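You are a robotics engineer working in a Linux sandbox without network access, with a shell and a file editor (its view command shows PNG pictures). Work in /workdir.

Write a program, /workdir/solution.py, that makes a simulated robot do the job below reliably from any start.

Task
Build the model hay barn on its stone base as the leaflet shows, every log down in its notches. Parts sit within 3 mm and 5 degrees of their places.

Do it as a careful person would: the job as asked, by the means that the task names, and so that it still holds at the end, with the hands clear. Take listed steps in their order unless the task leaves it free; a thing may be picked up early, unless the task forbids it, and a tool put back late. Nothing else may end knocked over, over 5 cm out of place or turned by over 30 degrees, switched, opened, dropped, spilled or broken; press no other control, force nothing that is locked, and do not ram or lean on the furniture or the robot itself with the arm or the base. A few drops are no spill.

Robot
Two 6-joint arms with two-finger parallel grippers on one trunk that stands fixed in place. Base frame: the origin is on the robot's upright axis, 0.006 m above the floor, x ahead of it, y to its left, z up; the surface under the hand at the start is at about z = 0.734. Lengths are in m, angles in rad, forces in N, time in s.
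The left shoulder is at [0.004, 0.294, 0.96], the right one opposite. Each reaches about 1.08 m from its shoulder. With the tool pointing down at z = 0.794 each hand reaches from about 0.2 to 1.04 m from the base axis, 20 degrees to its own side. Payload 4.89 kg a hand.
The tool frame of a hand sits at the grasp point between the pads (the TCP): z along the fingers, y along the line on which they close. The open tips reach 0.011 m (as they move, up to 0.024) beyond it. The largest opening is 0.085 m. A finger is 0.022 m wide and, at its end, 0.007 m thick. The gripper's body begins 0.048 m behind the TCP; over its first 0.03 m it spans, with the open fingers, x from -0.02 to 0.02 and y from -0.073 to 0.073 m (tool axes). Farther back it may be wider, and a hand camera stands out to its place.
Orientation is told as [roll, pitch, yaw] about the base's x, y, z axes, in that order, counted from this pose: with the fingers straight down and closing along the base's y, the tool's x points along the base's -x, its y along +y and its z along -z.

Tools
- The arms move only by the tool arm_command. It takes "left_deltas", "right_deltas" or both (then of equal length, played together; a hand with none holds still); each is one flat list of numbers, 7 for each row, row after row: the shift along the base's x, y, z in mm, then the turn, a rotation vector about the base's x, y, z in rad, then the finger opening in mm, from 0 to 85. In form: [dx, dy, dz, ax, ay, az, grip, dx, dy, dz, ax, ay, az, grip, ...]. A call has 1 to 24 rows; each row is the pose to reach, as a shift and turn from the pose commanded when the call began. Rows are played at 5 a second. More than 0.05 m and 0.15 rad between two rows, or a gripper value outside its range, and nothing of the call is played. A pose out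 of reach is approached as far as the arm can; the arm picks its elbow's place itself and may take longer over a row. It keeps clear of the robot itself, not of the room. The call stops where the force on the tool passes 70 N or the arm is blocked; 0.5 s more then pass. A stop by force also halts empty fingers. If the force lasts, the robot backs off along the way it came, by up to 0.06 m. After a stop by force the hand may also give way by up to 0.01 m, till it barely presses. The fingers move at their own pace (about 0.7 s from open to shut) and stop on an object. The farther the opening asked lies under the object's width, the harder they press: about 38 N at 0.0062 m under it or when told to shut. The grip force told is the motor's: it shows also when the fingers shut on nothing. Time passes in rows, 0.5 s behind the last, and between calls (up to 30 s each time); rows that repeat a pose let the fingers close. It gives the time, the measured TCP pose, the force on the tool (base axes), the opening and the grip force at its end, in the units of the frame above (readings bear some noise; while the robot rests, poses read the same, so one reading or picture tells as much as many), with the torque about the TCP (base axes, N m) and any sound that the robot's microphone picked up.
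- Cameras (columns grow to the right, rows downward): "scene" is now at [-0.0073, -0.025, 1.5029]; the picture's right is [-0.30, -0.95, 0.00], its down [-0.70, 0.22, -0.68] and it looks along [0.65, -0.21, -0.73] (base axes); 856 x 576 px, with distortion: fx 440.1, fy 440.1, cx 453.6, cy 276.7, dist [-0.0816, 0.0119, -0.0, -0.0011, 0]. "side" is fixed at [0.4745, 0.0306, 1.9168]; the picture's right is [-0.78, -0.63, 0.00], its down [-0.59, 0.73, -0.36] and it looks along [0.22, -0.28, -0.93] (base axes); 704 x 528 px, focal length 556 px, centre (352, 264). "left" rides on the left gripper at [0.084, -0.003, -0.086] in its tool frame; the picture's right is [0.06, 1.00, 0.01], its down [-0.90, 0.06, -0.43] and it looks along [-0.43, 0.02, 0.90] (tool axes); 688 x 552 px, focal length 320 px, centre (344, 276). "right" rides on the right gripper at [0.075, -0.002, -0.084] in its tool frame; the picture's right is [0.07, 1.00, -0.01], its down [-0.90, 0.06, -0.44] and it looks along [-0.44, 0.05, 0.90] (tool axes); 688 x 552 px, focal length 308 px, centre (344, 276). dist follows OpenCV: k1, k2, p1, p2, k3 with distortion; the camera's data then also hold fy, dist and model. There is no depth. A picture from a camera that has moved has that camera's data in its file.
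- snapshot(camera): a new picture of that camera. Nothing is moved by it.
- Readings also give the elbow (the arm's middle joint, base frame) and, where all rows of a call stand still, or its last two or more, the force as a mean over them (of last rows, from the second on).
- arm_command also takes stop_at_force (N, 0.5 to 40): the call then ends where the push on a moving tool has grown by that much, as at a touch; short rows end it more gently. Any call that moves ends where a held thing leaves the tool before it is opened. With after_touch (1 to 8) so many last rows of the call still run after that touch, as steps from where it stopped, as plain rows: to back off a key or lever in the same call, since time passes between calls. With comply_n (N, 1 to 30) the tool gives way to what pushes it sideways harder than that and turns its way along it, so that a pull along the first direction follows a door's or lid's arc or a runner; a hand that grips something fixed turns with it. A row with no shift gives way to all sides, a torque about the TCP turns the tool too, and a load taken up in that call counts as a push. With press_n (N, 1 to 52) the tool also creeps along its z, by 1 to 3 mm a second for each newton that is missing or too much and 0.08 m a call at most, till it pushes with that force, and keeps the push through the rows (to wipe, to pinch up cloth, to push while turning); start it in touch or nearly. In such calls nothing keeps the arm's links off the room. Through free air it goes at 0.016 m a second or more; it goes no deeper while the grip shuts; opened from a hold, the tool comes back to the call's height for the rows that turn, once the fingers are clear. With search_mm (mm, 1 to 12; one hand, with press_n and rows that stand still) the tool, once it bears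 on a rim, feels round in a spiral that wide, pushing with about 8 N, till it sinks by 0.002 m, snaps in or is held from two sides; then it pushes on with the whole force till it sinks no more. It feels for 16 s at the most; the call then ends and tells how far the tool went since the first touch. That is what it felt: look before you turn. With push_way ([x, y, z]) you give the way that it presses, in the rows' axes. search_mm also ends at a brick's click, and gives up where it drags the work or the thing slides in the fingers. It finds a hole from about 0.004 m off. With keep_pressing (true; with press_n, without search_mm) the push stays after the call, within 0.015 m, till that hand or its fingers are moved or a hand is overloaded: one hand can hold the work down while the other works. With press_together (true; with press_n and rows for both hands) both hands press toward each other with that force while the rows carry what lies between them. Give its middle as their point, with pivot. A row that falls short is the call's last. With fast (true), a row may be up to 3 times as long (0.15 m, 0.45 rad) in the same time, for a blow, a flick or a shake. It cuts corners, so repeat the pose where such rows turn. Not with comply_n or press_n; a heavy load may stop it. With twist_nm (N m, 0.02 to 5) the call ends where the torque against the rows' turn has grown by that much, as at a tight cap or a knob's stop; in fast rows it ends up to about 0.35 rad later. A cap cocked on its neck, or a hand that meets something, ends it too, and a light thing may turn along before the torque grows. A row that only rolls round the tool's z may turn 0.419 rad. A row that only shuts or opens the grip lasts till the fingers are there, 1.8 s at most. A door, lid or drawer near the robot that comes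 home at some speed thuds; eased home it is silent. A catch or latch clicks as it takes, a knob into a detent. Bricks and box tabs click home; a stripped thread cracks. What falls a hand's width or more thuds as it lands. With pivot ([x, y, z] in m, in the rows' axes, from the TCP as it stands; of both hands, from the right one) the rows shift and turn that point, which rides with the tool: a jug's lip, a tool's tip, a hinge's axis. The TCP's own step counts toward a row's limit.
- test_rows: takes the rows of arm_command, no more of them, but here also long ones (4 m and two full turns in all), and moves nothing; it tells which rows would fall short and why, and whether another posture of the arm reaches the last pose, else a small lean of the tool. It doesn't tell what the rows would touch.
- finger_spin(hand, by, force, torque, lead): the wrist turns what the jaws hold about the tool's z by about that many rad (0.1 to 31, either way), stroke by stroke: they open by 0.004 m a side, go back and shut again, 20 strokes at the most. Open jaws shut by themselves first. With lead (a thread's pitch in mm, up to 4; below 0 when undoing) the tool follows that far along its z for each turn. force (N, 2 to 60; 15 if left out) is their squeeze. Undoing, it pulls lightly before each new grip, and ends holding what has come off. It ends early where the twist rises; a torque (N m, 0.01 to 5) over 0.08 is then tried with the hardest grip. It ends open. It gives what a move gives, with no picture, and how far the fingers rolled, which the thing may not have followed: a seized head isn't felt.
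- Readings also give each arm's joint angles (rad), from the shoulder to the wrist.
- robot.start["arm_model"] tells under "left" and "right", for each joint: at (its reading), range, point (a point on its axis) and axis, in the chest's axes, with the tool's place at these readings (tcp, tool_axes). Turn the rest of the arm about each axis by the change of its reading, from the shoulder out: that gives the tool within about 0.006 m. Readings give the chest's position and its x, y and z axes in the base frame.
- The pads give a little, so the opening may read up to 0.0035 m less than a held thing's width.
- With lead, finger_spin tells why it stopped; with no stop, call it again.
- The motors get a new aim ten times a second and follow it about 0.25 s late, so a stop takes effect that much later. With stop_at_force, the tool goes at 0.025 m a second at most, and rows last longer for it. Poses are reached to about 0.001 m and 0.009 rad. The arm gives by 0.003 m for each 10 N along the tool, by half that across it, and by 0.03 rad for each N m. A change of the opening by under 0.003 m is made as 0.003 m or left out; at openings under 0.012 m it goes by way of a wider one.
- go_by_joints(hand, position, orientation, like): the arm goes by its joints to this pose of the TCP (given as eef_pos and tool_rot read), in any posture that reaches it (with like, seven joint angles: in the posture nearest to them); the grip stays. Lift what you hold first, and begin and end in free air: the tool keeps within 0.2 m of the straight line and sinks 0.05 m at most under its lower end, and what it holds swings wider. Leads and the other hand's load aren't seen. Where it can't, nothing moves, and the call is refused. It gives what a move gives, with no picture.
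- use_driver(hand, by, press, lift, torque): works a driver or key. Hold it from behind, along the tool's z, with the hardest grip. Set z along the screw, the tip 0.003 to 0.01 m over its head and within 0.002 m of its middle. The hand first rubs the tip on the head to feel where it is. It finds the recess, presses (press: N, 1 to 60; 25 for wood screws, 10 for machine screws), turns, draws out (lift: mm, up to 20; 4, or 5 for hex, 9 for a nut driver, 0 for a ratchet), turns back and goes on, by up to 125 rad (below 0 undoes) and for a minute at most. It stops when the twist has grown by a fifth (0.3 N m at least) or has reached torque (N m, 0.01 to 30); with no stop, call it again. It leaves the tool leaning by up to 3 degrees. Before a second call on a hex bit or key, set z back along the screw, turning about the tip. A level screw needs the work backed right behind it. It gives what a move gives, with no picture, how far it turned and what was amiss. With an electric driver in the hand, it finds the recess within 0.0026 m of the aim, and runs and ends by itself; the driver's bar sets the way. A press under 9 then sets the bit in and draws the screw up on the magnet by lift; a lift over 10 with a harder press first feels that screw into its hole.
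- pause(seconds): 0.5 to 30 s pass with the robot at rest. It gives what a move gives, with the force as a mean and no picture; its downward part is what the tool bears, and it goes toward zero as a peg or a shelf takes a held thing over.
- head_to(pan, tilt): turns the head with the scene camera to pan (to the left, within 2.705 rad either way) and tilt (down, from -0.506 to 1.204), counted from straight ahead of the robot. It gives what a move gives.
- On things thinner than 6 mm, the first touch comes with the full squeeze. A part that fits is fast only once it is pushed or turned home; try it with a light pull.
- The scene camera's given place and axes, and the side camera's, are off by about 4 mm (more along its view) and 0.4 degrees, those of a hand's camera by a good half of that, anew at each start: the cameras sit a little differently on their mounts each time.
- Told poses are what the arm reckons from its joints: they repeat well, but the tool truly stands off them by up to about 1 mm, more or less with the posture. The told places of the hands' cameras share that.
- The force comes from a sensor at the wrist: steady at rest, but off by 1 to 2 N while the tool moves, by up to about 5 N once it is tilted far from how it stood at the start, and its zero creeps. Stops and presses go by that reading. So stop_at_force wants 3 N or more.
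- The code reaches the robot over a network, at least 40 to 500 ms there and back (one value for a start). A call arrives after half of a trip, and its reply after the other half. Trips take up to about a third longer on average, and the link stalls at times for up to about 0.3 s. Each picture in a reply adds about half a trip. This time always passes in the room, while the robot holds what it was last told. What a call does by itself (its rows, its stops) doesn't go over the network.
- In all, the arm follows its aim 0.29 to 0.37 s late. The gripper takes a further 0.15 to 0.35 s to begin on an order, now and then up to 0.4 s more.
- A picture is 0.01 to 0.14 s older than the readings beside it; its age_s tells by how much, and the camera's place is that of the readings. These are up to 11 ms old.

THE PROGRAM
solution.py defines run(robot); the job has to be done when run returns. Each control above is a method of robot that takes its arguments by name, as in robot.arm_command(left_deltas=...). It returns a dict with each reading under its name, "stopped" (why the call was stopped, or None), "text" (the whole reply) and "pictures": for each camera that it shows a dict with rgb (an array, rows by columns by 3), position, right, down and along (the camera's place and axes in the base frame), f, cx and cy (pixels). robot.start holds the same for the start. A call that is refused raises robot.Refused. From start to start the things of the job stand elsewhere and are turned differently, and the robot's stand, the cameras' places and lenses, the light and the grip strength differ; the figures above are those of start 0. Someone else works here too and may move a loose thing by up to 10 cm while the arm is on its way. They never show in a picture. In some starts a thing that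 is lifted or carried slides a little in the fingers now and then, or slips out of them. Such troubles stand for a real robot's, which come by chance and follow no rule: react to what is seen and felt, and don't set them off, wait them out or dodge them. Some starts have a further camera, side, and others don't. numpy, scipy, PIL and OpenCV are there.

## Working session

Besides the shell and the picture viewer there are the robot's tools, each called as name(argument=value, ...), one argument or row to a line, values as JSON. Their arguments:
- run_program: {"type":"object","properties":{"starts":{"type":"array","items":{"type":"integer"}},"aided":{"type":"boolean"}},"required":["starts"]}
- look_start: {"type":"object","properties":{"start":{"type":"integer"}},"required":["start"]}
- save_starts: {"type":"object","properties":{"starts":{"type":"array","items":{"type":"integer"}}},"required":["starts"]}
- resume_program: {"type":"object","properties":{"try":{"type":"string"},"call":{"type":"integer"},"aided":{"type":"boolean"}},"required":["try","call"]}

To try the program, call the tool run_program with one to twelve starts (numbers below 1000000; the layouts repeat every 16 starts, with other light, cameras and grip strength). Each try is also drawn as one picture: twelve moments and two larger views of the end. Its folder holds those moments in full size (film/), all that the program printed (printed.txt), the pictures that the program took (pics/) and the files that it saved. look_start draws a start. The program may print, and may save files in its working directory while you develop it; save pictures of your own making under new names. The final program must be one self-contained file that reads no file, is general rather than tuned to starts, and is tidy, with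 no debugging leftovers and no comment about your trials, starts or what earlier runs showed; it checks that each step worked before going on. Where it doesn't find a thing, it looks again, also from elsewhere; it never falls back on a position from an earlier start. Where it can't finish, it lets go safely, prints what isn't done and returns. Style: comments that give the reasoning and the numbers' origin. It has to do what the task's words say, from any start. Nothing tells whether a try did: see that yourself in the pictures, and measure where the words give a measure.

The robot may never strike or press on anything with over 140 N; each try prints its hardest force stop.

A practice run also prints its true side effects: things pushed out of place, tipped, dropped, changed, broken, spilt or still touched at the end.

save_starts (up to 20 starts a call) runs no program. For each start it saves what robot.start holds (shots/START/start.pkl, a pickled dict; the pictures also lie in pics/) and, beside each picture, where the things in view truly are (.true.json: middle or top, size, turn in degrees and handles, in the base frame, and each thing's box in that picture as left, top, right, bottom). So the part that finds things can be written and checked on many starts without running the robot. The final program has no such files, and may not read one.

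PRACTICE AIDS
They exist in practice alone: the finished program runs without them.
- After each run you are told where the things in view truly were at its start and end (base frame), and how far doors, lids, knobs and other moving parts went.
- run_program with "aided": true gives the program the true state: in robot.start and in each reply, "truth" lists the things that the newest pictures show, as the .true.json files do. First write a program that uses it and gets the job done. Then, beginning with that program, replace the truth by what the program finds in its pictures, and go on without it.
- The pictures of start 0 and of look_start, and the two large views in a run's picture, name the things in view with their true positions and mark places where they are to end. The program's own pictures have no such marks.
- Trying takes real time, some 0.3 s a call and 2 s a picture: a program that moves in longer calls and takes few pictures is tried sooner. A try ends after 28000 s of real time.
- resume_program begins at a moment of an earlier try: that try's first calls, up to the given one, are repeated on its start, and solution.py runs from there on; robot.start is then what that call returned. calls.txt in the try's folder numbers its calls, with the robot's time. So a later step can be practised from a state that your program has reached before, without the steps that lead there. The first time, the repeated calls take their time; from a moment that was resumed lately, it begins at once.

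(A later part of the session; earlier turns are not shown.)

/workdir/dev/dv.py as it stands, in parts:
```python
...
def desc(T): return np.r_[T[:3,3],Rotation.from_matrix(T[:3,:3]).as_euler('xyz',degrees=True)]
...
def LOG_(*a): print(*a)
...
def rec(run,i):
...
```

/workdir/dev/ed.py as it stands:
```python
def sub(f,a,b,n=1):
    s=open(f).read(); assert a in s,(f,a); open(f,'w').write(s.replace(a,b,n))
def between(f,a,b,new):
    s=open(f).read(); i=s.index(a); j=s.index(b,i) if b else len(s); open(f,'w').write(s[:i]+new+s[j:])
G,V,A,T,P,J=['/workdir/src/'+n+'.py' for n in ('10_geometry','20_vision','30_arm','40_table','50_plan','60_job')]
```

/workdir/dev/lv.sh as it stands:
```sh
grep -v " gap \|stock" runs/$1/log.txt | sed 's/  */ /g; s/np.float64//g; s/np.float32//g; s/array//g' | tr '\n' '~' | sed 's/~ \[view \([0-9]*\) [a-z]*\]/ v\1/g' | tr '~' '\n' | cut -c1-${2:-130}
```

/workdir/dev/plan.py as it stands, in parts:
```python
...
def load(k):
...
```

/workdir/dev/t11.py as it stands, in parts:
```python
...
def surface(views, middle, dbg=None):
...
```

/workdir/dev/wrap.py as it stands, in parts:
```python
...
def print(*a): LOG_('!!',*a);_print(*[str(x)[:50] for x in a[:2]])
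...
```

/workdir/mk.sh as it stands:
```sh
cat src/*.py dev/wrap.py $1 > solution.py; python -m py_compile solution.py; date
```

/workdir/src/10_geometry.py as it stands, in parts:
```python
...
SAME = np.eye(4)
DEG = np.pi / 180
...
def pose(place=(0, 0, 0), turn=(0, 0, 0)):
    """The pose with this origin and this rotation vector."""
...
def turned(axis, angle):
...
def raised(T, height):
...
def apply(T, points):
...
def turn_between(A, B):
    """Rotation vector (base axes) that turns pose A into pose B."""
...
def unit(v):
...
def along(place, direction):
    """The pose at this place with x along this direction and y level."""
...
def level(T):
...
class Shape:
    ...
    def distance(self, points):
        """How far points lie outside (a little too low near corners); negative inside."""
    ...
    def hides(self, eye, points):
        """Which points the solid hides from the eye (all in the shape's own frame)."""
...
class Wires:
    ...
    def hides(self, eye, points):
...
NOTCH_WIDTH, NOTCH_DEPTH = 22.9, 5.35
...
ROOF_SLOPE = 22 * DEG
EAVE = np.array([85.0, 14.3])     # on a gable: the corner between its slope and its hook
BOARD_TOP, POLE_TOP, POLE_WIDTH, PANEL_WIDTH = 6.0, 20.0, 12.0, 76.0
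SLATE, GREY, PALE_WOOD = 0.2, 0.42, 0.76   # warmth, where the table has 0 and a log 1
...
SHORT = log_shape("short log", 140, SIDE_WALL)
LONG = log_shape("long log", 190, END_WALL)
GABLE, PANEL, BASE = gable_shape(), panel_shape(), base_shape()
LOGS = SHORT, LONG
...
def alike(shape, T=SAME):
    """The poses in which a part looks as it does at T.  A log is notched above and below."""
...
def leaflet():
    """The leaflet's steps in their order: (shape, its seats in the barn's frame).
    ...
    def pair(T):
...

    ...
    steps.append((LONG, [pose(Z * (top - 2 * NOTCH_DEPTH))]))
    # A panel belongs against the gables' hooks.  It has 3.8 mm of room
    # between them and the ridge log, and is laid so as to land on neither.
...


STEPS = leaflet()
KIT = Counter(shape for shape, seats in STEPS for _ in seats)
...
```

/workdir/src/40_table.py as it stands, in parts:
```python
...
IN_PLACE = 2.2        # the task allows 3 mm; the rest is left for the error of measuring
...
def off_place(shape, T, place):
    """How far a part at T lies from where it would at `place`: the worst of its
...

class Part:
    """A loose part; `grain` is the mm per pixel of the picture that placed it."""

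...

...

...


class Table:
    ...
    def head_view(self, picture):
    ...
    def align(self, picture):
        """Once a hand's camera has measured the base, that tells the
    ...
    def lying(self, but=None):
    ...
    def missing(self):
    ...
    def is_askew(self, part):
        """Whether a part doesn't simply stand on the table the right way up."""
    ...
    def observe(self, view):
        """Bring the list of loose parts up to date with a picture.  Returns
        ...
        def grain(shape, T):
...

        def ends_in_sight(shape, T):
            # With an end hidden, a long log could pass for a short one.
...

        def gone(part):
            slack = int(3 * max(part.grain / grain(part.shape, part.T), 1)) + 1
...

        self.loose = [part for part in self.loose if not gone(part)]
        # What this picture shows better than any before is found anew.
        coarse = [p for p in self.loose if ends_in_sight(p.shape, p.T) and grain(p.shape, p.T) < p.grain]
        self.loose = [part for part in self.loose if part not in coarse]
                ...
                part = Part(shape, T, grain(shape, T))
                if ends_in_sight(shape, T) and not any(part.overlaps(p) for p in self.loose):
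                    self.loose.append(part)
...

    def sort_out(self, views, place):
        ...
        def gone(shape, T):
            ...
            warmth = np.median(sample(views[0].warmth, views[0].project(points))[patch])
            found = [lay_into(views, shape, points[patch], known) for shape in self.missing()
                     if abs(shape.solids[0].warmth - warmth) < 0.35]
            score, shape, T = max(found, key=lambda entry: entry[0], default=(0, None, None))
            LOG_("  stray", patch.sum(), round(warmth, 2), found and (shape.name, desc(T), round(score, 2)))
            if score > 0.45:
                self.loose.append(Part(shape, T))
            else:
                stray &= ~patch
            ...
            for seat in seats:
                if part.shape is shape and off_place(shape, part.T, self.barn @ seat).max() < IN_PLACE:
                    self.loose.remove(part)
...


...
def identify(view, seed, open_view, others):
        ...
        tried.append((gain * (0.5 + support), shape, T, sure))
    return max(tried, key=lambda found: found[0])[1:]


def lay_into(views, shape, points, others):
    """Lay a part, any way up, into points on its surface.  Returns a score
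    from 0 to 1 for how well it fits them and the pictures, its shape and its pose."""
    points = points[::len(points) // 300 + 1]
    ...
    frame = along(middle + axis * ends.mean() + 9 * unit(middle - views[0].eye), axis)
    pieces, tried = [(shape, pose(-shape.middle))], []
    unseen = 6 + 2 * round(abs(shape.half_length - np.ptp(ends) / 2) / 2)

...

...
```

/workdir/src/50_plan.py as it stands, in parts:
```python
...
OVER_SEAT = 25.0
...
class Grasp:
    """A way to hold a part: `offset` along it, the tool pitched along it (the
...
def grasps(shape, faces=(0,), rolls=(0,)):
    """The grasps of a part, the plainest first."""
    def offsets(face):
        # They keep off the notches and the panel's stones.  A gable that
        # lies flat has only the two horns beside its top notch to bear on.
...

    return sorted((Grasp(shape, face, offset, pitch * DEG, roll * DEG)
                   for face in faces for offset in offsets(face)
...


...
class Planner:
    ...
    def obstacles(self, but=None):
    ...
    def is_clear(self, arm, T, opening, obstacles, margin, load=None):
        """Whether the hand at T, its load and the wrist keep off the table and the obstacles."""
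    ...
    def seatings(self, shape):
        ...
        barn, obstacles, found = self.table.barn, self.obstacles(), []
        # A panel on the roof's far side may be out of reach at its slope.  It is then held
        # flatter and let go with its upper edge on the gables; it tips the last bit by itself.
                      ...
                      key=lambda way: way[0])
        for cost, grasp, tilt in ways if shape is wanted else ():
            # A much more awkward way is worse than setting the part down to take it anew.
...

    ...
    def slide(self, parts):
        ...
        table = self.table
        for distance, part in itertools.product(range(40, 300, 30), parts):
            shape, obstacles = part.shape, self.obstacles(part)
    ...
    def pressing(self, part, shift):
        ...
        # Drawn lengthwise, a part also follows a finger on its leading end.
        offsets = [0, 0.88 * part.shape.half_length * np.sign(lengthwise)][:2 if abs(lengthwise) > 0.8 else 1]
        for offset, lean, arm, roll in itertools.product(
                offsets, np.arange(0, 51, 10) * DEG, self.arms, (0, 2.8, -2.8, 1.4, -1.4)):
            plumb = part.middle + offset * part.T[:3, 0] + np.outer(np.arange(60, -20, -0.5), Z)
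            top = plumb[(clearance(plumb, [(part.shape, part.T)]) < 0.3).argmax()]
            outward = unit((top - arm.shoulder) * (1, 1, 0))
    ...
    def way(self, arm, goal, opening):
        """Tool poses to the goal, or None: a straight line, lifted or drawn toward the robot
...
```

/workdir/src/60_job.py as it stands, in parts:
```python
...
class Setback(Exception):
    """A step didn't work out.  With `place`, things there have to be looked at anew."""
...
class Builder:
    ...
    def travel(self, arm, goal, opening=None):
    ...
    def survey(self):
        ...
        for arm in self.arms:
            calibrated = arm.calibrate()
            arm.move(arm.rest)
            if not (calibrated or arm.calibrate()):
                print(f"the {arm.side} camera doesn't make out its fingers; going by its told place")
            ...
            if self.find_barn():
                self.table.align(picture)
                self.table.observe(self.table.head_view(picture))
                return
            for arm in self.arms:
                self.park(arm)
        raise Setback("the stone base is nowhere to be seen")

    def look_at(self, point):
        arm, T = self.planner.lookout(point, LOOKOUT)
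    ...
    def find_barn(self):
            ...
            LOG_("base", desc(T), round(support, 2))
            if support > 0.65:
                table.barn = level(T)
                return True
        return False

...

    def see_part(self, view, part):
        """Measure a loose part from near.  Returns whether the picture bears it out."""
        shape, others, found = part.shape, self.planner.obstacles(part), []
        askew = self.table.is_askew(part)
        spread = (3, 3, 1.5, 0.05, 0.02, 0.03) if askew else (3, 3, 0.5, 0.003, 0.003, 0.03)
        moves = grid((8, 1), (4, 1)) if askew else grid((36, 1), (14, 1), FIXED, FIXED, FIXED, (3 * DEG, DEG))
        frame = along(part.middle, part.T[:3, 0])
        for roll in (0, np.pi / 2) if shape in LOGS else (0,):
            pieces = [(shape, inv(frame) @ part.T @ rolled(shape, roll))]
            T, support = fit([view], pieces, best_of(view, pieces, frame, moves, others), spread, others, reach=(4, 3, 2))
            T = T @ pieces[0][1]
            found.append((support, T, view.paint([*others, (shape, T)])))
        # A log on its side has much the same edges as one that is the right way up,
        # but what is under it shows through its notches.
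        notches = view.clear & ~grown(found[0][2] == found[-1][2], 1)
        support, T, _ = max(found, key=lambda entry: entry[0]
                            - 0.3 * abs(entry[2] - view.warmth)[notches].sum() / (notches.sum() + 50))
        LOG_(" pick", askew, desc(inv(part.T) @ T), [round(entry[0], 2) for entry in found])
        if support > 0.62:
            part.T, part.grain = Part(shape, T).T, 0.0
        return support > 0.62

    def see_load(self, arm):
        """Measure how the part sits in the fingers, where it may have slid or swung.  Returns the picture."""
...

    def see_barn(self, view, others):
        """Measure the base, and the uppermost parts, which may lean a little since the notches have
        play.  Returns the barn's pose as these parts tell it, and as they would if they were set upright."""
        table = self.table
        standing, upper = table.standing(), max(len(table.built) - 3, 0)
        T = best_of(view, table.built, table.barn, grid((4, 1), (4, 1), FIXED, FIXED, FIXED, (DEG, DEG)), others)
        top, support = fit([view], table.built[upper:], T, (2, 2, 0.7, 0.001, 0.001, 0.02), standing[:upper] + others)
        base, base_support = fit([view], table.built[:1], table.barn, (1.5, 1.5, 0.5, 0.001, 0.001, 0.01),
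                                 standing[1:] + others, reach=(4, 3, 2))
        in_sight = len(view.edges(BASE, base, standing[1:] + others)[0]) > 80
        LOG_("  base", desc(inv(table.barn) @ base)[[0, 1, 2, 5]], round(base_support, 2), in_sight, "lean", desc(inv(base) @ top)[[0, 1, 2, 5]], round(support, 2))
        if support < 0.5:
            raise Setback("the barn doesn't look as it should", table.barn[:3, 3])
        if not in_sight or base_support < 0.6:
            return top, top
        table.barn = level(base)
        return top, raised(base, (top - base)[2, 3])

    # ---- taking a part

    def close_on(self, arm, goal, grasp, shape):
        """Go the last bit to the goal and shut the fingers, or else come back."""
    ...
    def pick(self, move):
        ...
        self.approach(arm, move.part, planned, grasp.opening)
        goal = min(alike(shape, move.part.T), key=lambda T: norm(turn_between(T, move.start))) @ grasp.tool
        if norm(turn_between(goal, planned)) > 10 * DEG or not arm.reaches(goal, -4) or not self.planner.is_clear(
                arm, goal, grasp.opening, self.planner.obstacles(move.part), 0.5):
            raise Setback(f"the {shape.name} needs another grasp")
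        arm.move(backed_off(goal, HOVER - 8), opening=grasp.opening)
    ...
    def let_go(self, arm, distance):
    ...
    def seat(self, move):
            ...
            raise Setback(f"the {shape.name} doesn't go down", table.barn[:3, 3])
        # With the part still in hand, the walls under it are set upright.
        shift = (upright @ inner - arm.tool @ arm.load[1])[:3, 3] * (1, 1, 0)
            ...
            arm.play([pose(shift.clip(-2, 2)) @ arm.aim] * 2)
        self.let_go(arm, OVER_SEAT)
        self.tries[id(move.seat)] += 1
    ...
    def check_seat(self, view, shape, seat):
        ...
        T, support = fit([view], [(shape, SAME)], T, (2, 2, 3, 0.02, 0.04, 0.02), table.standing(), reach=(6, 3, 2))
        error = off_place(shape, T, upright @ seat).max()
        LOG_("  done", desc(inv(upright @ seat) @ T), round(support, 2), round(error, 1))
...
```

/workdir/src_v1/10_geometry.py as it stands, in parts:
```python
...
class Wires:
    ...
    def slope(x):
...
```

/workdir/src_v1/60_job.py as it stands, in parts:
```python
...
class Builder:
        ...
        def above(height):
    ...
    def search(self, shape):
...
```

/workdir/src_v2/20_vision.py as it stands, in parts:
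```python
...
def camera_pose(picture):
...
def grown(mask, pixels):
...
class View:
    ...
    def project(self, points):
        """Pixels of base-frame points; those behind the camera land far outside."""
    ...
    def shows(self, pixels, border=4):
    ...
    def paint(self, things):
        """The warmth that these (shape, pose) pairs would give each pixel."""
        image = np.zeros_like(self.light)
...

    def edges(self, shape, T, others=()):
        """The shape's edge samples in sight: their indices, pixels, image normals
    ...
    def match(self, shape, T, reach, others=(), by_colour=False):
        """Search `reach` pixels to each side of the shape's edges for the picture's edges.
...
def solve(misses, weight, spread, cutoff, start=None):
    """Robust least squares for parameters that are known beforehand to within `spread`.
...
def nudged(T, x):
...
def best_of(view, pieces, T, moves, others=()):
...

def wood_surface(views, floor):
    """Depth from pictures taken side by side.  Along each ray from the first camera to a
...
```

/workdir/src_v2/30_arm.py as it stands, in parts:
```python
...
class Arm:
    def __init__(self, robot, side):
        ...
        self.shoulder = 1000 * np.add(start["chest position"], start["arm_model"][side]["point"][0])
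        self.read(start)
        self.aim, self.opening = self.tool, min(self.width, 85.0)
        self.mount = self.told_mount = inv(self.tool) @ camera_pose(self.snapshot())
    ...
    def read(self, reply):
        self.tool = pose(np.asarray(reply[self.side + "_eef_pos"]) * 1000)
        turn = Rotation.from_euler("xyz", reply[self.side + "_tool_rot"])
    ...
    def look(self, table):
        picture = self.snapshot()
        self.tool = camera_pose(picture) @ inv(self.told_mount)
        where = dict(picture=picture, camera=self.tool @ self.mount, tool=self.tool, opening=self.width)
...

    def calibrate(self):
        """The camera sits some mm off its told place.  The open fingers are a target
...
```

```bash
cd /workdir && cp -r src src_v3 && cat > /tmp/e.py <<'E'
exec(open('/workdir/dev/ed.py').read())
# geometry
sub(G,'BOARD_TOP, POLE_TOP, POLE_WIDTH, PANEL_WIDTH = 6.0, 20.0, 12.0, 76.0','BOARD_TOP, POLE_TOP, POLE_WIDTH, PANEL_WIDTH = 6.0, 19.6, 12.0, 76.0')
between(G,'    # A panel belongs against','STEPS = leaflet()','''    # A panel lies on the gables' slopes with its lower edge against their hooks.
    eave = pose((0, EAVE[0], z + EAVE[1]), -X * ROOF_SLOPE)
    return steps + [(PANEL, pair(eave @ pose(-Y * PANEL_WIDTH / 2)))]


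''')
# vision
between(V,'        """The warmth that these (shape, pose)','    def edges(','''        """The warmth that these (shape, pose) pairs would give each pixel, seen from above."""
        image = np.zeros_like(self.light)
        solids = [(apply(T, solid.corners), solid.warmth) for shape, T in things for solid in shape.solids]
        for corners, warmth in sorted(solids, key=lambda solid: solid[0][:, 2].mean()):
            if ((corners - self.eye) @ self.camera[:3, 2] > 5).all():
                hull = cv2.convexHull(np.rint(self.project(corners) * 8).astype(np.int32))
                cv2.fillConvexPoly(image, hull, warmth, shift=3)
        return image

''')
sub(V,'''def wood_surface(''','''def likeliest(view, found, others):
    """Of several (support, shape, pose) fitted to one place, the one that explains the picture best.
    They may have much the same edges, as a log on its side and one that is the right way up do,
    so it also counts which of them has the right colours where they differ."""
    images = [view.paint([*others, entry[1:]]) for entry in found]
    differ = view.clear & ~grown(np.ptp(images, axis=0) == 0, 1)
    size = 50 + np.count_nonzero(view.paint([found[0][1:]]) * view.clear)
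    misfits = [abs(image - view.warmth.clip(0, 1))[differ].sum() / size for image in images]
    return found[np.argmax([entry[0] - 2 * misfit for entry, misfit in zip(found, misfits)])]


def wood_surface(''')
# arm
sub(A,'''        self.read(start)
''','''        self.offset = np.zeros(3)   # where the tool truly is, from its told place
        self.read(start)
''')
sub(A,'''pose(np.asarray(reply[self.side + "_eef_pos"]) * 1000)''','''pose(np.asarray(reply[self.side + "_eef_pos"]) * 1000 + self.offset)''')
sub(A,'''self.tool = camera_pose(picture) @ inv(self.told_mount)''','''self.tool = pose(self.offset) @ camera_pose(picture) @ inv(self.told_mount)''')
sub(A,'def calibrate(self):','def calibrate_on_fingers(self):')
open(A,'a').write('''
    def calibrate_on_base(self, matches, base):
        """The fingers are too near to tell a turn of the camera from a shift.  Pictures of the base
        from two heights, with the hand rolled between them, agree only if both are right.
        Returns the base's pose as this arm then sees it."""
        def error(x):
            return pose((*x[6:8], 0), (*x[8:], 0))

        def misses(x):
            T, back = nudged(base, x), inv(error(x))
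            return np.concatenate([m.misses(m.view.tool @ back @ inv(m.view.tool) @ T) for m in matches])

        x, spread = np.zeros(10), (3, 3, 3, 1e-5, 1e-5, 0.01, 0.5, 0.5, 0.005, 0.005)
        for cutoff in (30, 4, 1.6):
            x = solve(misses, np.concatenate([m.weight for m in matches]), spread, cutoff, x)
        LOG_("calibrated", self.side, len(matches), x[:3], x[6:8], (x[8:] / DEG * 10), np.median(abs(misses(x))).round(2))
        self.mount = error(x) @ self.mount
        return nudged(base, x)

    def correct(self, shift):
        self.offset, self.aim, self.tool = self.offset + shift, pose(shift) @ self.aim, pose(shift) @ self.tool
''')
# job
sub(J,'calibrated = arm.calibrate()','calibrated = arm.calibrate_on_fingers()')
sub(J,'or arm.calibrate())','or arm.calibrate_on_fingers())')
sub(J,'''                self.table.align(picture)
                self.table.observe(self.table.head_view(picture))
                return
''','''                self.table.align(picture)
                self.table.observe(self.table.head_view(picture))
                self.measure_base()
                return
''')
sub(J,'''    def look_at(self, point):''','''    def measure_base(self):
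        """Each hand measures the base from several sides.  The arms are off their told poses by about
        a millimetre, each in its own way; from here on they go by the mean of what they have seen."""
        table, seen = self.table, {}
        for arm in self.arms:
            matches = []
            for height, roll in ((200, -2), (200, 0), (200, 2), (120, 1.5), (120, 0), (120, -1.5)):
                T = arm.viewpoint(table.barn[:3, 3], height, 0) @ turned(Z, roll)
                if self.planner.is_clear(arm, T, 85, self.planner.obstacles(), 20):
                    self.travel(arm, T, 85)
                    view = arm.look(table)
                    T = best_of(view, table.built, table.barn, grid((6, 1), (6, 1), (4, 2)))
                    T, support = fit([view], table.built, T, (2, 2, 2, 0.01, 0.01, 0.01), reach=(4, 3, 2))
                    matches += [view.match(BASE, T, 2)] if support > 0.65 else []
            if matches:
                seen[arm] = arm.calibrate_on_base(matches, table.barn)
        if seen:
            table.barn = level(np.mean(list(seen.values()), 0))
            table.top[2, 3] = table.barn[2, 3]
        for arm, T in seen.items():
            arm.correct((table.barn - T)[:3, 3])

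    def look_at(self, point):''')
between(J,'    def see_part(','    def see_load(','''    def see_part(self, view, part):
        """Measure a loose part from near.  Returns whether the picture bears it out."""
        others, found = self.table.standing() + self.table.lying(part), []
        askew = self.table.is_askew(part)
        spread = (3, 3, 1.5, 0.05, 0.02, 0.03) if askew else (3, 3, 0.5, 0.003, 0.003, 0.03)
        moves = grid((30, 1), (4, 1)) if askew else grid((36, 1), (14, 1), FIXED, FIXED, FIXED, (3 * DEG, DEG))
        frame = along(part.middle, part.T[:3, 0])
        attitude = inv(frame) @ part.T @ pose(part.shape.middle)
        # From afar, a log's length or the side that it lies on may have been mistaken.
        for shape, roll in itertools.product(LOGS, (0, np.pi / 2)) if part.shape in LOGS else [(part.shape, 0)]:
            pieces = [(shape, attitude @ turned(X, roll) @ pose(-shape.middle))]
            T, support = fit([view], pieces, best_of(view, pieces, frame, moves, others), spread, others, reach=(4, 3, 2))
            found.append((support, shape, T @ pieces[0][1]))
        support, shape, T = likeliest(view, found, others)
        LOG_(" pick", askew, shape is part.shape, desc(inv(part.T) @ T), [round(entry[0], 2) for entry in found])
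        if support > 0.62:
            part.shape, part.T, part.grain = shape, Part(shape, T).T, 0.0
        return support > 0.62

''')
between(J,'    def see_barn(','    # ---- taking a part','''    def see_barn(self, view, others):
        """Measure the base, and the uppermost timbers, which may lean a little since the notches have
        play.  Returns the barn's pose as these timbers tell it, and as they would if they were set upright."""
        table = self.table
        standing, timbers = table.standing(), sum(shape is not PANEL for shape, _ in table.built)
        upper = slice(max(timbers - 3, 0), timbers)
        T = best_of(view, table.built, table.barn, grid((4, 1), (4, 1), FIXED, FIXED, FIXED, (DEG, DEG)), others)
        top, support = fit([view], table.built[upper], T, (2, 2, 0.7, 0.001, 0.001, 0.02),
                           standing[:upper.start] + standing[upper.stop:] + others)
        base, base_support = fit([view], table.built[:1], table.barn, (0.5, 0.5, 0.05, 1e-4, 1e-4, 0.003),
                                 standing[1:] + others, reach=(4, 3, 2))
        in_sight = len(view.edges(BASE, base, standing[1:] + others)[0]) > 80
        LOG_("  base", desc(inv(table.barn) @ base)[[0, 1, 2, 5]], round(base_support, 2), in_sight, "lean", desc(inv(table.barn) @ top)[[0, 1, 2, 5]], round(support, 2))
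        if support < 0.5:
            raise Setback("the barn doesn't look as it should", table.barn[:3, 3])
        if in_sight and base_support > 0.6:
            # The base may creep a little as it is built on.  The mean damps the error of one picture.
            table.barn = level((table.barn + raised(base, table.height - base[2, 3])) / 2)
        return top, raised(table.barn, top[2, 3] - table.height)

''')
sub(J,'''        goal = min(alike(shape, move.part.T), key=lambda T: norm(turn_between(T, move.start))) @ grasp.tool
        if norm(turn_between(goal, planned)) > 10 * DEG or not arm.reaches(goal, -4) or not self.planner.is_clear(
                arm, goal, grasp.opening, self.planner.obstacles(move.part), 0.5):
''','''        goal = min(alike(shape, move.part.T), key=lambda T: norm(turn_between(T, move.start))) @ grasp.tool
        if not (move.part.shape is shape and norm(turn_between(goal, planned)) < 10 * DEG and arm.reaches(goal, -4)
                and self.planner.is_clear(arm, goal, grasp.opening, self.planner.obstacles(move.part), 0.5)):
''')
between(J,'        # With the part still in hand, the walls','        self.let_go(arm, OVER_SEAT)','''        # Moved to its very place while still in hand, the part sets the walls under it upright.
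        now, place = arm.tool @ arm.load[1], upright @ move.seat
        shift = -apply(inv(place), now[:3, 3]) * (1, 1, 0)
        if norm(shift) > 0.5 and off_place(shape, now, place)[2] < NOTCH_DEPTH:
            arm.play([pose(place[:3, :3] @ shift.clip(-2, 2)) @ arm.aim] * 2)
            LOG_("  shift", shift, apply(inv(place), (arm.tool @ arm.load[1])[:3, 3]), arm.force)
''')
sub(J,'''error = off_place(shape, T, upright @ seat).max()''','''error = seat_error(shape, T, upright @ seat)''')
sub(J,'''            if support > 0.65:
                table.barn = level(T)
                return True
''','''            # Many of the walls' edges lie in deep shade, so a barn never shows as well as a loose part.
            if support > 0.55:
                if len(table.built) == 1 or norm(off_place(BASE, T, table.barn)[:2]) > 2:
                    table.barn = level(T)
                return True
''')
# table
sub(T,'''class Part:''','''def seat_error(shape, T, place):
    lengthwise, across, height = off_place(shape, T, place)
    return max(np.hypot(lengthwise, across), height)


class Part:''')
sub(T,'off_place(shape, part.T, self.barn @ seat).max() < IN_PLACE','seat_error(shape, part.T, self.barn @ seat) < IN_PLACE')
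between(T,'        def ends_in_sight(shape, T):','        def gone(part):','''        def all_in_sight(shape, T):
            # With a piece of it hidden, a long log could pass for a short one.
            spine = apply(T, shape.middle + np.outer(np.linspace(-1.12, 1.12, 15), X * shape.half_length))
            hidden = any(s.hides(apply(inv(P), view.eye), apply(inv(P), spine)).any() for s, P in fixed)
            return view.shows(view.project(spine)).all() and not hidden

''')
sub(T,'if ends_in_sight(p.shape, p.T) and grain(p.shape, p.T) < p.grain]','if all_in_sight(p.shape, p.T) and p.grain > max(grain(p.shape, p.T), 1.3)]')
sub(T,'if ends_in_sight(shape, T) and not','if all_in_sight(shape, T) and not')
sub(T,'# What this picture shows better than any before is found anew.','# What was only seen coarsely, and shows better in this picture, is found anew.')
sub(T,'''            found = [lay_into(views, shape, points[patch], known) for shape in self.missing()
                     if abs(shape.solids[0].warmth - warmth) < 0.35]
            score, shape, T = max(found, key=lambda entry: entry[0], default=(0, None, None))
            LOG_("  stray", patch.sum(), round(warmth, 2), found and (shape.name, desc(T), round(score, 2)))
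            if score > 0.45:
                self.loose.append(Part(shape, T))
''','''            found = [entry for shape in self.missing() if abs(shape.solids[0].warmth - warmth) < 0.35
                     for entry in lay_into(views, shape, points[patch], known) if entry[0] > 0.45]
            LOG_("  stray", patch.sum(), round(warmth, 2), [(e[1].name, desc(e[2]), round(e[0], 2)) for e in [likeliest(views[0], found, known)]] if found else None)
            if found:
                self.loose.append(Part(*likeliest(views[0], found, known)[1:]))
''')
sub(T,'''    """Lay a part, any way up, into points on its surface.  Returns a score
    from 0 to 1 for how well it fits them and the pictures, its shape and its pose."""''','''    """Lay a part into points on its surface.  Returns for each way up that is tried: a score
    from 0 to 1 for how well it fits these points and the pictures, its shape and its pose."""''')
sub(T,'''    return max(tried, key=lambda found: found[0])
''','''    return tried
''')
# plan
between(P,"        # They keep off the notches and the panel's stones.",'    return sorted((Grasp(','''        # They keep off the notches and the panel's stones.  A gable that lies flat has only the two
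        # horns beside its top notch to bear on.  A panel is held with an end in the camera's view.
        if shape is GABLE and face % 2:
            return -12, 12
        if shape is PANEL:
            return -14, -28
        half = {SHORT: (9, 18, 60), LONG: (20, 40, 84), GABLE: (18, 36, 60)}[shape]
        return 0, *half, *np.negative(half)

''')
between(P,"        # A panel on the roof's far side",'        for cost, grasp, tilt in','''        # A panel has 3.8 mm of room between the hooks and the ridge log, and comes down clear of both.
        # On the roof's far side it may be out of reach at its slope.  It is then held flatter
        # and let go with its upper edge on the gables; it tips the last bit by itself.
        edge = pose(-Y * PANEL_WIDTH / 2)
        tilts = [(flatter / 4, pose(-1.4 * Y) @ edge @ turned(X, flatter * DEG) @ inv(edge))
                 for flatter in (0, 7, 14, 21)] if shape is PANEL else [(0, SAME)]
        ways = sorted(((grasp.cost + cost, grasp, tilt) for grasp in grasps(shape) for cost, tilt in tilts),
                      key=lambda way: way[0])
''')
E
python /tmp/e.py && sh mk.sh && export OMP_NUM_THREADS=1 && (python dev/plan.py 0 1 2 3 4 5 6 7 > /tmp/a.txt & python dev/plan.py 8 9 10 11 12 13 14 15 > /tmp/b.txt; wait; cat /tmp/a.txt /tmp/b.txt | sed 's/^\([0-9]*\) .* g/\1 g/')
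```

```text
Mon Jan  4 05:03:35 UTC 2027
0 gL lR(0,0,0,-10)> lR rR(0,-14,0,0) rL(0,-14,-8,0) 15.9
1 gL lR rL(0,-14,0,0) rL(0,-14,-32,0) 16.1
2 gL lR rR(0,-14,0,0) rL(0,-14,-16,0) 13.1
3 gL lR(0,0,0,-10)> lR rR(0,-14,0,0) rL(0,-14,0,0) 14.3
4 gL(0,0,-16,0) lR rR(0,-14,0,0) rL(0,-14,-24,0) 12.0
5 gL(0,0,-24,0) lR(0,0,-32,0) slideL([-153.   47.],lean 40,roll -0.0)[1s] rL(0,-14,0,0) slideL([-61. 273.],lean 20,roll -0.0)[0s] rL(0,-14,48,0)/14 9.4
6 gL lR rR(0,-14,-8,0) slideL([-94.  90.],lean 30,roll -0.0)[1s] rL(0,-14,0,0) 14.6
7 gL lR(0,0,-8,0) rR(0,-14,0,0) rL(0,-14,0,0) 15.2
8 gL(0,0,-8,0) lR rR(0,-14,0,0) rL(0,-14,-32,0) 12.3
9 gL lR rR(0,-14,0,0) slideL([-78.  63.],lean 20,roll -0.0)[1s] rL(0,-14,0,0) 15.1
10 gL lR(0,0,-16,0) rL(0,-14,0,0) rL(0,-14,0,0) 14.8
11 gL lR(0,-40,-16,0)> lR rR(0,-14,0,0) rL(0,-14,32,0) 13.7
12 gL(0,0,-8,0) lR(0,0,48,0)> lR rR(0,-14,-8,0) slideL([-63. 114.],lean 20,roll 1.4)[1s] rL(0,-14,0,0) 14.0
13 gR lR rR(0,-14,0,0) rL(0,-14,-24,0)> rR(0,-14,0,0) 13.0
14 gL lR rR(0,-14,0,0) rL(0,-14,-16,0) 13.4
15 gR(0,0,-24,0) lR(0,0,0,-10)> lR rR(0,-14,-8,0) rL(0,-14,-32,0)> rR(0,-14,-24,0) 11.1
```

```bash
cd /workdir && export OMP_NUM_THREADS=1 && sh dev/lv.sh 013_start5 | tail -32; cat > dev/t21.py <<'E'
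exec(open('/workdir/dev/plan.py').read().split("if __name__")[0])
import re
def plot(tb,extra=(),f='v/a.png'):
    im=np.full((700,1000,3),255,np.uint8)
    def px(p): return np.stack([(600-p[...,1])*.8,(1300-p[...,0])*.8],-1).astype(np.int32)
    c=tb.cells;cv2.polylines(im,[px(np.array([c[0,0],c[0,-1],c[-1,-1],c[-1,0]]))],True,(200,100,0))
    for col,L in (((0,0,0),tb.standing()+[(tb.backdrop,tb.top)]),((0,0,255),tb.lying()),((0,160,0),extra)):
        for sh,T in L:
            for so in sh.solids: cv2.polylines(im,[cv2.convexHull(px(apply(T,so.corners)))],True,col)
    for a in arms: cv2.circle(im,tuple(px(a.shoulder).tolist()),int(915*.8),(200,200,200))
    cv2.imwrite(f,im)
if __name__=='__main__':
    run='013_start5';i=int(re.findall(r'\[view (\d+)',open(f'/workdir/runs/{run}/log.txt').read())[-1]);v,tb,d=rec(run,40)
    tb.built=rec(run,i)[1].built;tb.loose=[p for p in tb.loose if p.shape is PANEL]
    print([desc(p.T) for p in tb.loose]);plot(tb)
E
python dev/t21.py
```

```text
 touch [-0.1 0. -0.3 0.2 0.1 0.3] [-0.1 0. 0.3] [ 0.3 -0.4 0.6]
 slid [-153. 45.5 1.3] [ 1.5 -0.9 1.5] v75 v76 v77 v78 v79
 stray 10587 0.43 ('roof panel', ([944.7, 385.9, 735.2, -0.1, -0.1, 54.9]), 0.86)
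studied [938.1 384. 745.6] 2 16 []
roof panel left (0, 0, 0, 0) [945. 386.] seat 622.7 v80
 pick False [-0.2 1.1 0.2 0.1 -0.1 0.1] [0.95]
 gripped 639.7 12.0 [-0.5 0.1 0.9] v81
 held [ 1.9 0.1 -0.3 0.1 -0.2 0.1] 0.94 12.0 v82
 held [-0.2 -0.1 0. -0.2 0.1 0. ] 0.94 12.0
 base [-0. -0. 0. 0.] 0.0 False lean [-0.8 0.3 -0.7 -0.8] 0.84
 down [-0.3 0.6 -1.2 0. 0.1 -0.1] [-0.1 0.7 1.7] v83
 base [-1.6 0.9 -0.1 -0.2] 0.88 False lean [ 0.6 0.3 -0.2 -0.3] 0.81
 done [ 2.5 0.6 -1.9 0.2 0.2 0. ] 0.9 2.6
!! the roof panel is 2.6 mm off its place
roof panel left (0, 0, 0, 0) [798. -61.] seat 658.2 v84
 pick True [-0.1 0.2 0.2 0.3 0.1 -0. ] [0.92]
 gripped 670.5 12.0 [-0. 0.2 -0.4] v85
 held [ 0.2 0. -0.3 0.2 0.1 0. ] 0.97 12.0 v86
 held [-0.1 0. -0. -0. -0. 0. ] 0.95 12.0
 base [-0. -0. 0. 0.] 0.0 False lean [-1. 0.6 -0.5 -0.6] 0.88
 down [-0. 0.3 -1.6 -0.2 0. 0.1] [-1.3 0.3 0.6] v87
 base [-1.5 0.8 -0. -0.2] 0.89 False lean [ 0.3 -1. -1. -0.3] 0.89
 done [ 0.9 1.1 -0.7 0.3 0.1 0.1] 0.92 1.1 v88 v89 v90 v91 v92
 stray 6192 0.45 ('roof panel', ([1004.6, 2.7, 735.6, -0.2, 0.3, -76.9]), (0.86))
studied [1004.7 2.7 744.3] 1 17 [] v93 v94 v95 v96 v97
 stray 6198 0.45 ('roof panel', ([1011.9, 5.3, 735.4, 4.8, 0.1, -69.6]), (0.42))
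 stray 2008 0.45 ('roof panel', ([ 961.6, -75.7, 765.2, -143. , 11.9, -8. ]), 0.45)
studied [1004.7 2.7 745.6] 0 17 ['roof panel'] v98 v99 v100 v101 v102 v103 v104 v105 v106
 stray 6199 0.45 ('roof panel', ([1005. , 2.9, 735.2, -0.1, 0.2, -76.9]), 0.89)
studied [1006.1 3.1 736.9] 1 17 []
!! Not on the barn: 1 x roof panel
cpu 75.93303956199999
[array([1091.74,  338.85,  735.84,    0.01,    0.05,   58.32]), array([1004.81,    2.61,  735.62,    0.02,   -0.03,  102.92])]
```

View /workdir/v/a.png

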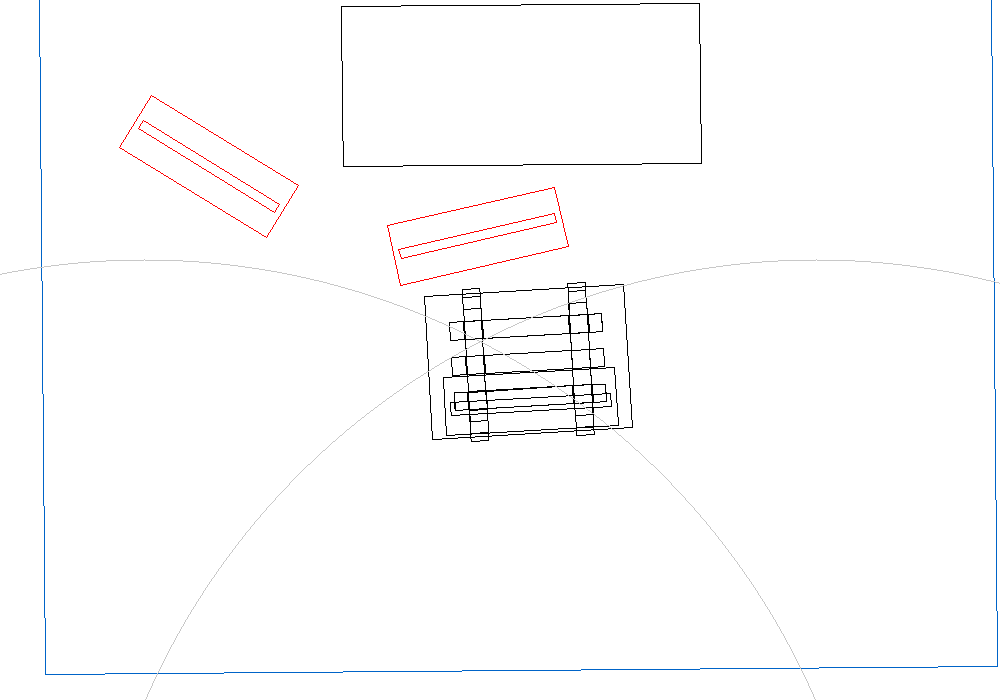

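```bash
cd /workdir && export OMP_NUM_THREADS=1 && python dev/show.py v/a.png 2 013_start5:74 013_start5:80 013_start5:82 013_start5:83; grep -A4 "^slide" runs/01[23]_*/log.txt | grep -v "gap\|view" | sed 's/  */ /g' | cut -c1-170; grep -h "touch \|slid " runs/01[23]_*/log.txt | sed 's/  */ /g' | cut -c1-170 | grep -v call
```

```text
runs/012_start12/log.txt:slide long log left [831.2 199.5 778.2 180. 0. 173.7] [-188.1 26.5 0. ]
runs/012_start12/log.txt- pick False [ 0.6 -0.8 0.8 -0. 0. -0. ] [0.91, 0.79]
--
runs/012_start5/log.txt:slide long log left [ 866.7 443.2 783. 180. 0. -168.8] [35.7 18. 0. ]
runs/012_start5/log.txt- pick False [-0.5 0.1 0.1 0. 0. 0. ] [0.92, 0.81]
--
runs/012_start6/log.txt:slide long log left [831.8 143.9 781. 180. 0. 169.7] [39.8 -4.3 0. ]
runs/012_start6/log.txt- pick False [ 0.3 0.7 -0.3 -0. -0. 0.1] [0.94, 0.84]
--
runs/013_start12/log.txt:slide roof panel left [971.7 30.4 777.4 160.9 6. 84.1] [-89.3 94.5 0. ]
runs/013_start12/log.txt- pick False [ 0.5 0.2 0.5 -0.1 -0. -0. ] [0.81]
--
runs/013_start12/log.txt:slide roof panel left [884.7 127.4 761.7 180. 0. 169.3] [11.5 38.3 0. ]
runs/013_start12/log.txt- pick True [ 0.3 0.6 0.1 -0.7 0. 0. ] [0.64]
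--
runs/013_start5/log.txt:slide roof panel left [1084.5 338.3 781.8 -174.4 39.7 -175.7] [-153.3 45.9 0. ]
runs/013_start5/log.txt- pick False [-0.7 0.4 -0.2 -0.2 -0. -0.2] [0.67]
--
runs/013_start6/log.txt:slide roof panel left [1034.4 215.8 779.7 -175.6 29.7 177. ] [-94.2 89.6 0. ]
runs/013_start6/log.txt- pick False [-0. -0.3 -0.8 -0. -0. -0.1] [0.71]
--
runs/013_start9/log.txt:slide roof panel left [ 992.8 116. 784.1 -177.1 19.8 170.6] [-77.3 63.4 0. ]
runs/013_start9/log.txt- pick False [-0.7 -0.6 -0. -0.1 -0.1 -0. ] [0.75]
--
runs/013_start9/log.txt:slide roof panel left [ 959.4 145.3 782.2 -178.5 9.9 171.8] [-39.3 57.9 0. ]
runs/013_start9/log.txt- pick False [-0.6 -0.2 0.6 -0.1 -0. -0. ] [0.74]
 touch [ 0.8 -0.3 0.5 -0. -0.1 0.1] [-0.8 -0.2 -0.5] [-0.6 -0.4 0.7]
 slid [-187.1 26.4 1.1] [ 1.9 -0.3 4.5]
 touch [-0.4 0.1 0.8 0.1 0.2 0.2] [ 0.4 0.2 -0.8] [0.1 0.4 0.7]
 slid [35.5 17.1 1.1] [-1.5 -0.2 2.7]
 touch [-0.3 0.1 2.1 -0.2 0. -0.1] [ 0.3 0. -2.1] [-1.1 0.4 4.8]
 slid [39.3 -4.3 1.2] [-1.3 1.4 5.1]
 touch [ 0.5 -0.1 0.1 -0. -0.1 0.1] [ 0. 0.5 -0.2] [-2.2 0. 0.1]
 slid [-89.2 93.5 1. ] [-1.4 -2.1 4. ]
 touch [ 0.2 -0.1 -15. 0.1 0. -0.1] [-0.2 -0.1 15. ] [-0.5 0. 1. ]
 touch [-0.1 0. -0.3 0.2 0.1 0.3] [-0.1 0. 0.3] [ 0.3 -0.4 0.6]
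 slid [-153. 45.5 1.3] [ 1.5 -0.9 1.5]
 touch [-0.2 0.5 0.1 0.1 -0.2 0.3] [ 0.3 0.5 -0.1] [ 0.4 0.6 -0.4]
 slid [-93.8 88.8 1.3] [ 2.2 -0.5 1.9]
 touch [ 0.1 0.2 -0.8 -0. 0. 0. ] [-0.3 0.3 0.7] [1.4 0.7 1.8]
 slid [-77.4 63.1 0.8] [1.4 0.1 0.1]
 touch [-0.1 -0.1 -1.2 -0.1 0.2 -0.1] [-0.1 -0.1 1.2] [0.3 0.4 2.2]
 slid [-38.7 57.1 1. ] [ 1.3 -2.3 3.3]
```

View /workdir/v/a.png

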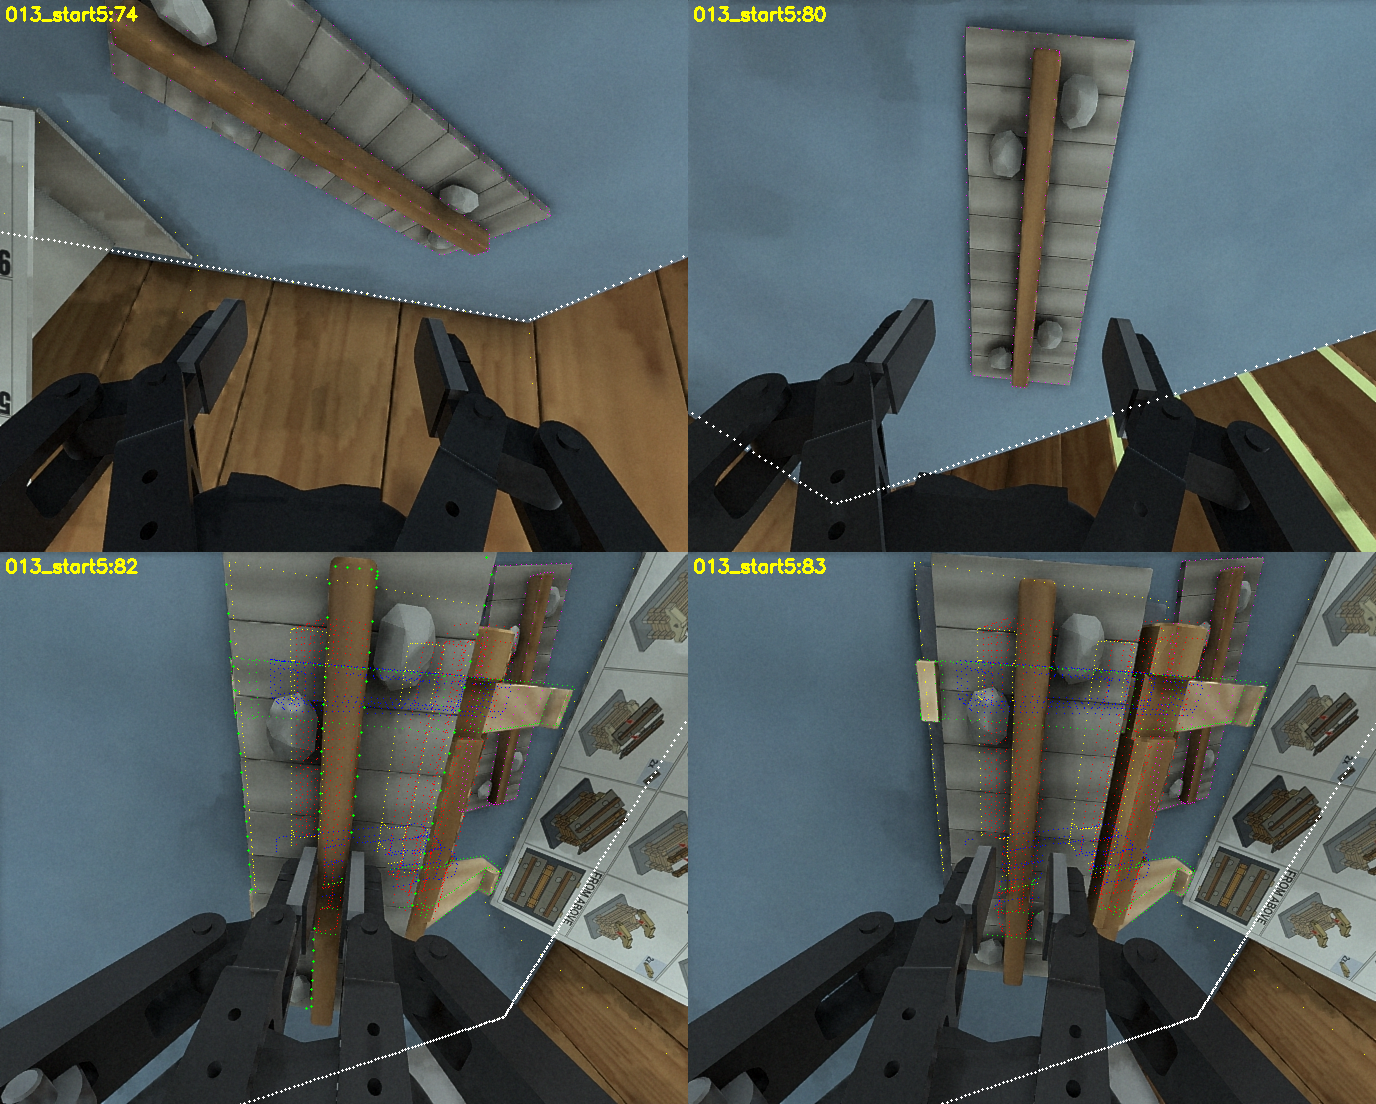

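```bash
cd /workdir && cat > /tmp/e.py <<'E'
exec(open('/workdir/dev/ed.py').read())
sub(P,'range(40, 300, 30), parts)','range(40, 420, 30), parts)')
sub(P,'0.88 * part.shape.half_length','0.75 * part.shape.half_length')
sub(P,'''            plumb = part.middle + offset * part.T[:3, 0] + np.outer(np.arange(60, -20, -0.5), Z)
''','''            # The tips creep ahead on the part as they draw it, so they begin a little behind.
            plumb = part.middle + offset * part.T[:3, 0] - 2.5 * unit(shift) + np.outer(np.arange(60, -20, -0.5), Z)
''')
between(T,'    pieces, tried = [(shape, pose(-shape.middle))], []','    return tried','''    unseen, tried = 6 + 2 * round(abs(shape.half_length - np.ptp(ends) / 2) / 2), []

    def gaps(T):
        return shape.distance(apply(inv(T), points) + shape.middle)

    for roll in range(0, 180 if shape in LOGS else 360, 30):
        # Things come to rest on a face far more often than on an edge.
        on_face = roll % 90 == 0
        free, T = 0.01 if on_face else 0.2, frame @ turned(X, roll * DEG)
        for cutoff in (12, 6):
            T = nudged(T, solve(lambda x: gaps(nudged(T, x)), 0.05 * own, (4, 8, 8, free, 0.1, 0.1), cutoff))
        spine = along(T[:3, 3], T[:3, 0])
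        pieces = [(shape, inv(spine) @ T @ pose(-shape.middle))]
        moves = grid((unseen, 2), (4, 2), (4, 2), FIXED, FIXED, (8 * DEG * on_face, 2 * DEG))
        spine = best_of(views[0], pieces, spine, moves, others)
        spine, support = fit(views[1:], pieces, spine, (4, 4, 4, free, 0.05, 0.05), others, (6,), (4, 3, 2))
        T = spine @ pieces[0][1]
        on_surface = np.mean(abs(gaps(T @ pose(shape.middle))) < 5)
        tried.append((support * min(on_surface + 0.25, 1) * (1 if on_face else 0.88), shape, T))
''')
E
python /tmp/e.py; sh mk.sh; python - <<'E'
import re,glob
out=[]
for f in sorted(glob.glob('/workdir/runs/01[0-3]_*/log.txt')):
    L=open(f).read().split('\n');run=f.split('/')[-2]
    for k,l in enumerate(L):
        m=re.search(r'\[view (\d+)',l)
        if m and L[k+1].startswith('  stray'):
            out.append(f'{run}:{int(m.group(1))-4}');print(out[-1],re.sub(r' +|array|np.float\d+',' ',L[k+1])[8:])
open('/tmp/studies','w').write(' '.join(out))
E
```

```text
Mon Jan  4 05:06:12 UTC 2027
011_start15:44 440 1.01 ('long log',  ([ 723.7, -365.5, 748.3, 0.7, -0.5, -3.6]), 0.89)
011_start15:57 726 0.97 ('long log',  ([ 720.4, -476.1, 747.2, -0.2, -0.4, 18.9]), 0.81)
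011_start15:119 866 0.45 ('roof panel',  ([ 968.4, -192.2, 747.1, 0.3, -0.6, 72.6]), 0.85)
011_start3:72 546 1.0 ('long log',  ([ 903.4, -331.6, 743.1, 89.7, 0.3, -45.1]), 0.89)
011_start3:81 277 0.98 ('long log',  ([491.3, -35.1, 732. , 0.4, 0.1, 38.4]), 0.83)
012_start12:10 389 0.96 ('long log',  ([644.1, 226.3, 732.7, 0.6, 0. , -8.1]), 0.85)
012_start5:10 353 0.96 ('long log',  ([897.1, 459. , 736. , 0.6, -0.1, 11.7]), 0.91)
012_start6:11 367 1.05 ('long log',  ([870.4, 139.4, 733.6, 0.5, -0.1, -6.1]), 0.92)
013_start10:208 134 0.99 ('long log',  ([649.8, -65. , 742.2, 90.1, 0.4, 9.3]), 0.84)
013_start10:227 483 0.69 ('gable',  ([491.1, 306.1, 741.5, -89.9, -0.2, 75.2]), 0.89)
013_start12:39 742 1.01 ('long log',  ([ 650.5, -617.1, 731.9, 0.4, -0.4, -4.9]), 0.93)
013_start12:87 0776 0.46 ('roof panel',  ([ 885.2, 127.3, 736.9, -178.1, 0.2, 73.3]),  (0.86))
013_start12:93 0768 0.46 ('roof panel',  ([884.7, 127.5, 730.7, -0.2, 0.3, 73.2]),  (0.74))
013_start13:10 689 0.98 ('short log',  ([ 650.6, -566. , 747.8, 0.1, 0.1, 4. ]), 0.85)
013_start13:25 555 0.97 ('long log',  ([ 650.5, -433.9, 747.9, 0.7, 0.6, -16.6]), 0.89)
013_start13:57 415 0.97 ('short log',  ([ 710.2, -822.9, 758. , 90. , 0.3, 6.2]), 0.92)
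013_start13:83 452 1.0 ('long log',  ([ 650.9, -452.3, 757.5, 89.5, 0.5, -3. ]), 0.81)
013_start13:120 0130 0.4 ('roof panel',  ([865.3, -7.7, 745.5, -0.2, 0.7, -10.8]), 0.85)
013_start5:75 0587 0.43 ('roof panel',  ([944.7, 385.9, 735.2, -0.1, -0.1, 54.9]), 0.86)
013_start5:88 192 0.45 ('roof panel',  ([1004.6, 2.7, 735.6, -0.2, 0.3, -76.9]),  (0.86))
013_start5:93 198 0.45 ('roof panel',  ([1011.9, 5.3, 735.4, 4.8, 0.1, -69.6]),  (0.42))
013_start5:102 199 0.45 ('roof panel',  ([1005. , 2.9, 735.2, -0.1, 0.2, -76.9]), 0.89)
013_start6:92 0561 0.47 ('roof panel',  ([944.4, 300.6, 731.4, -0.1, 0.1, 59.6]), 0.82)
013_start7:42 546 0.96 ('short log',  ([641.1, 138.1, 749.6, -0.6, -1.1, 13.9]), 0.85)
013_start9:78 0819 0.5 ('roof panel',  ([953.3, 148.7, 736. , -0.2, -0.3, 64.2]),  (0.74))
013_start9:84 0778 0.5 ('roof panel',  ([ 915.9, 203.3, 742.8, -178.1, -0.2, 65.9]),  (0.87))
013_start9:94 0613 0.48 ('roof panel',  ([517.3, -36.3, 736.9, -0.2, 0. , 64.8]), 0.89)
```

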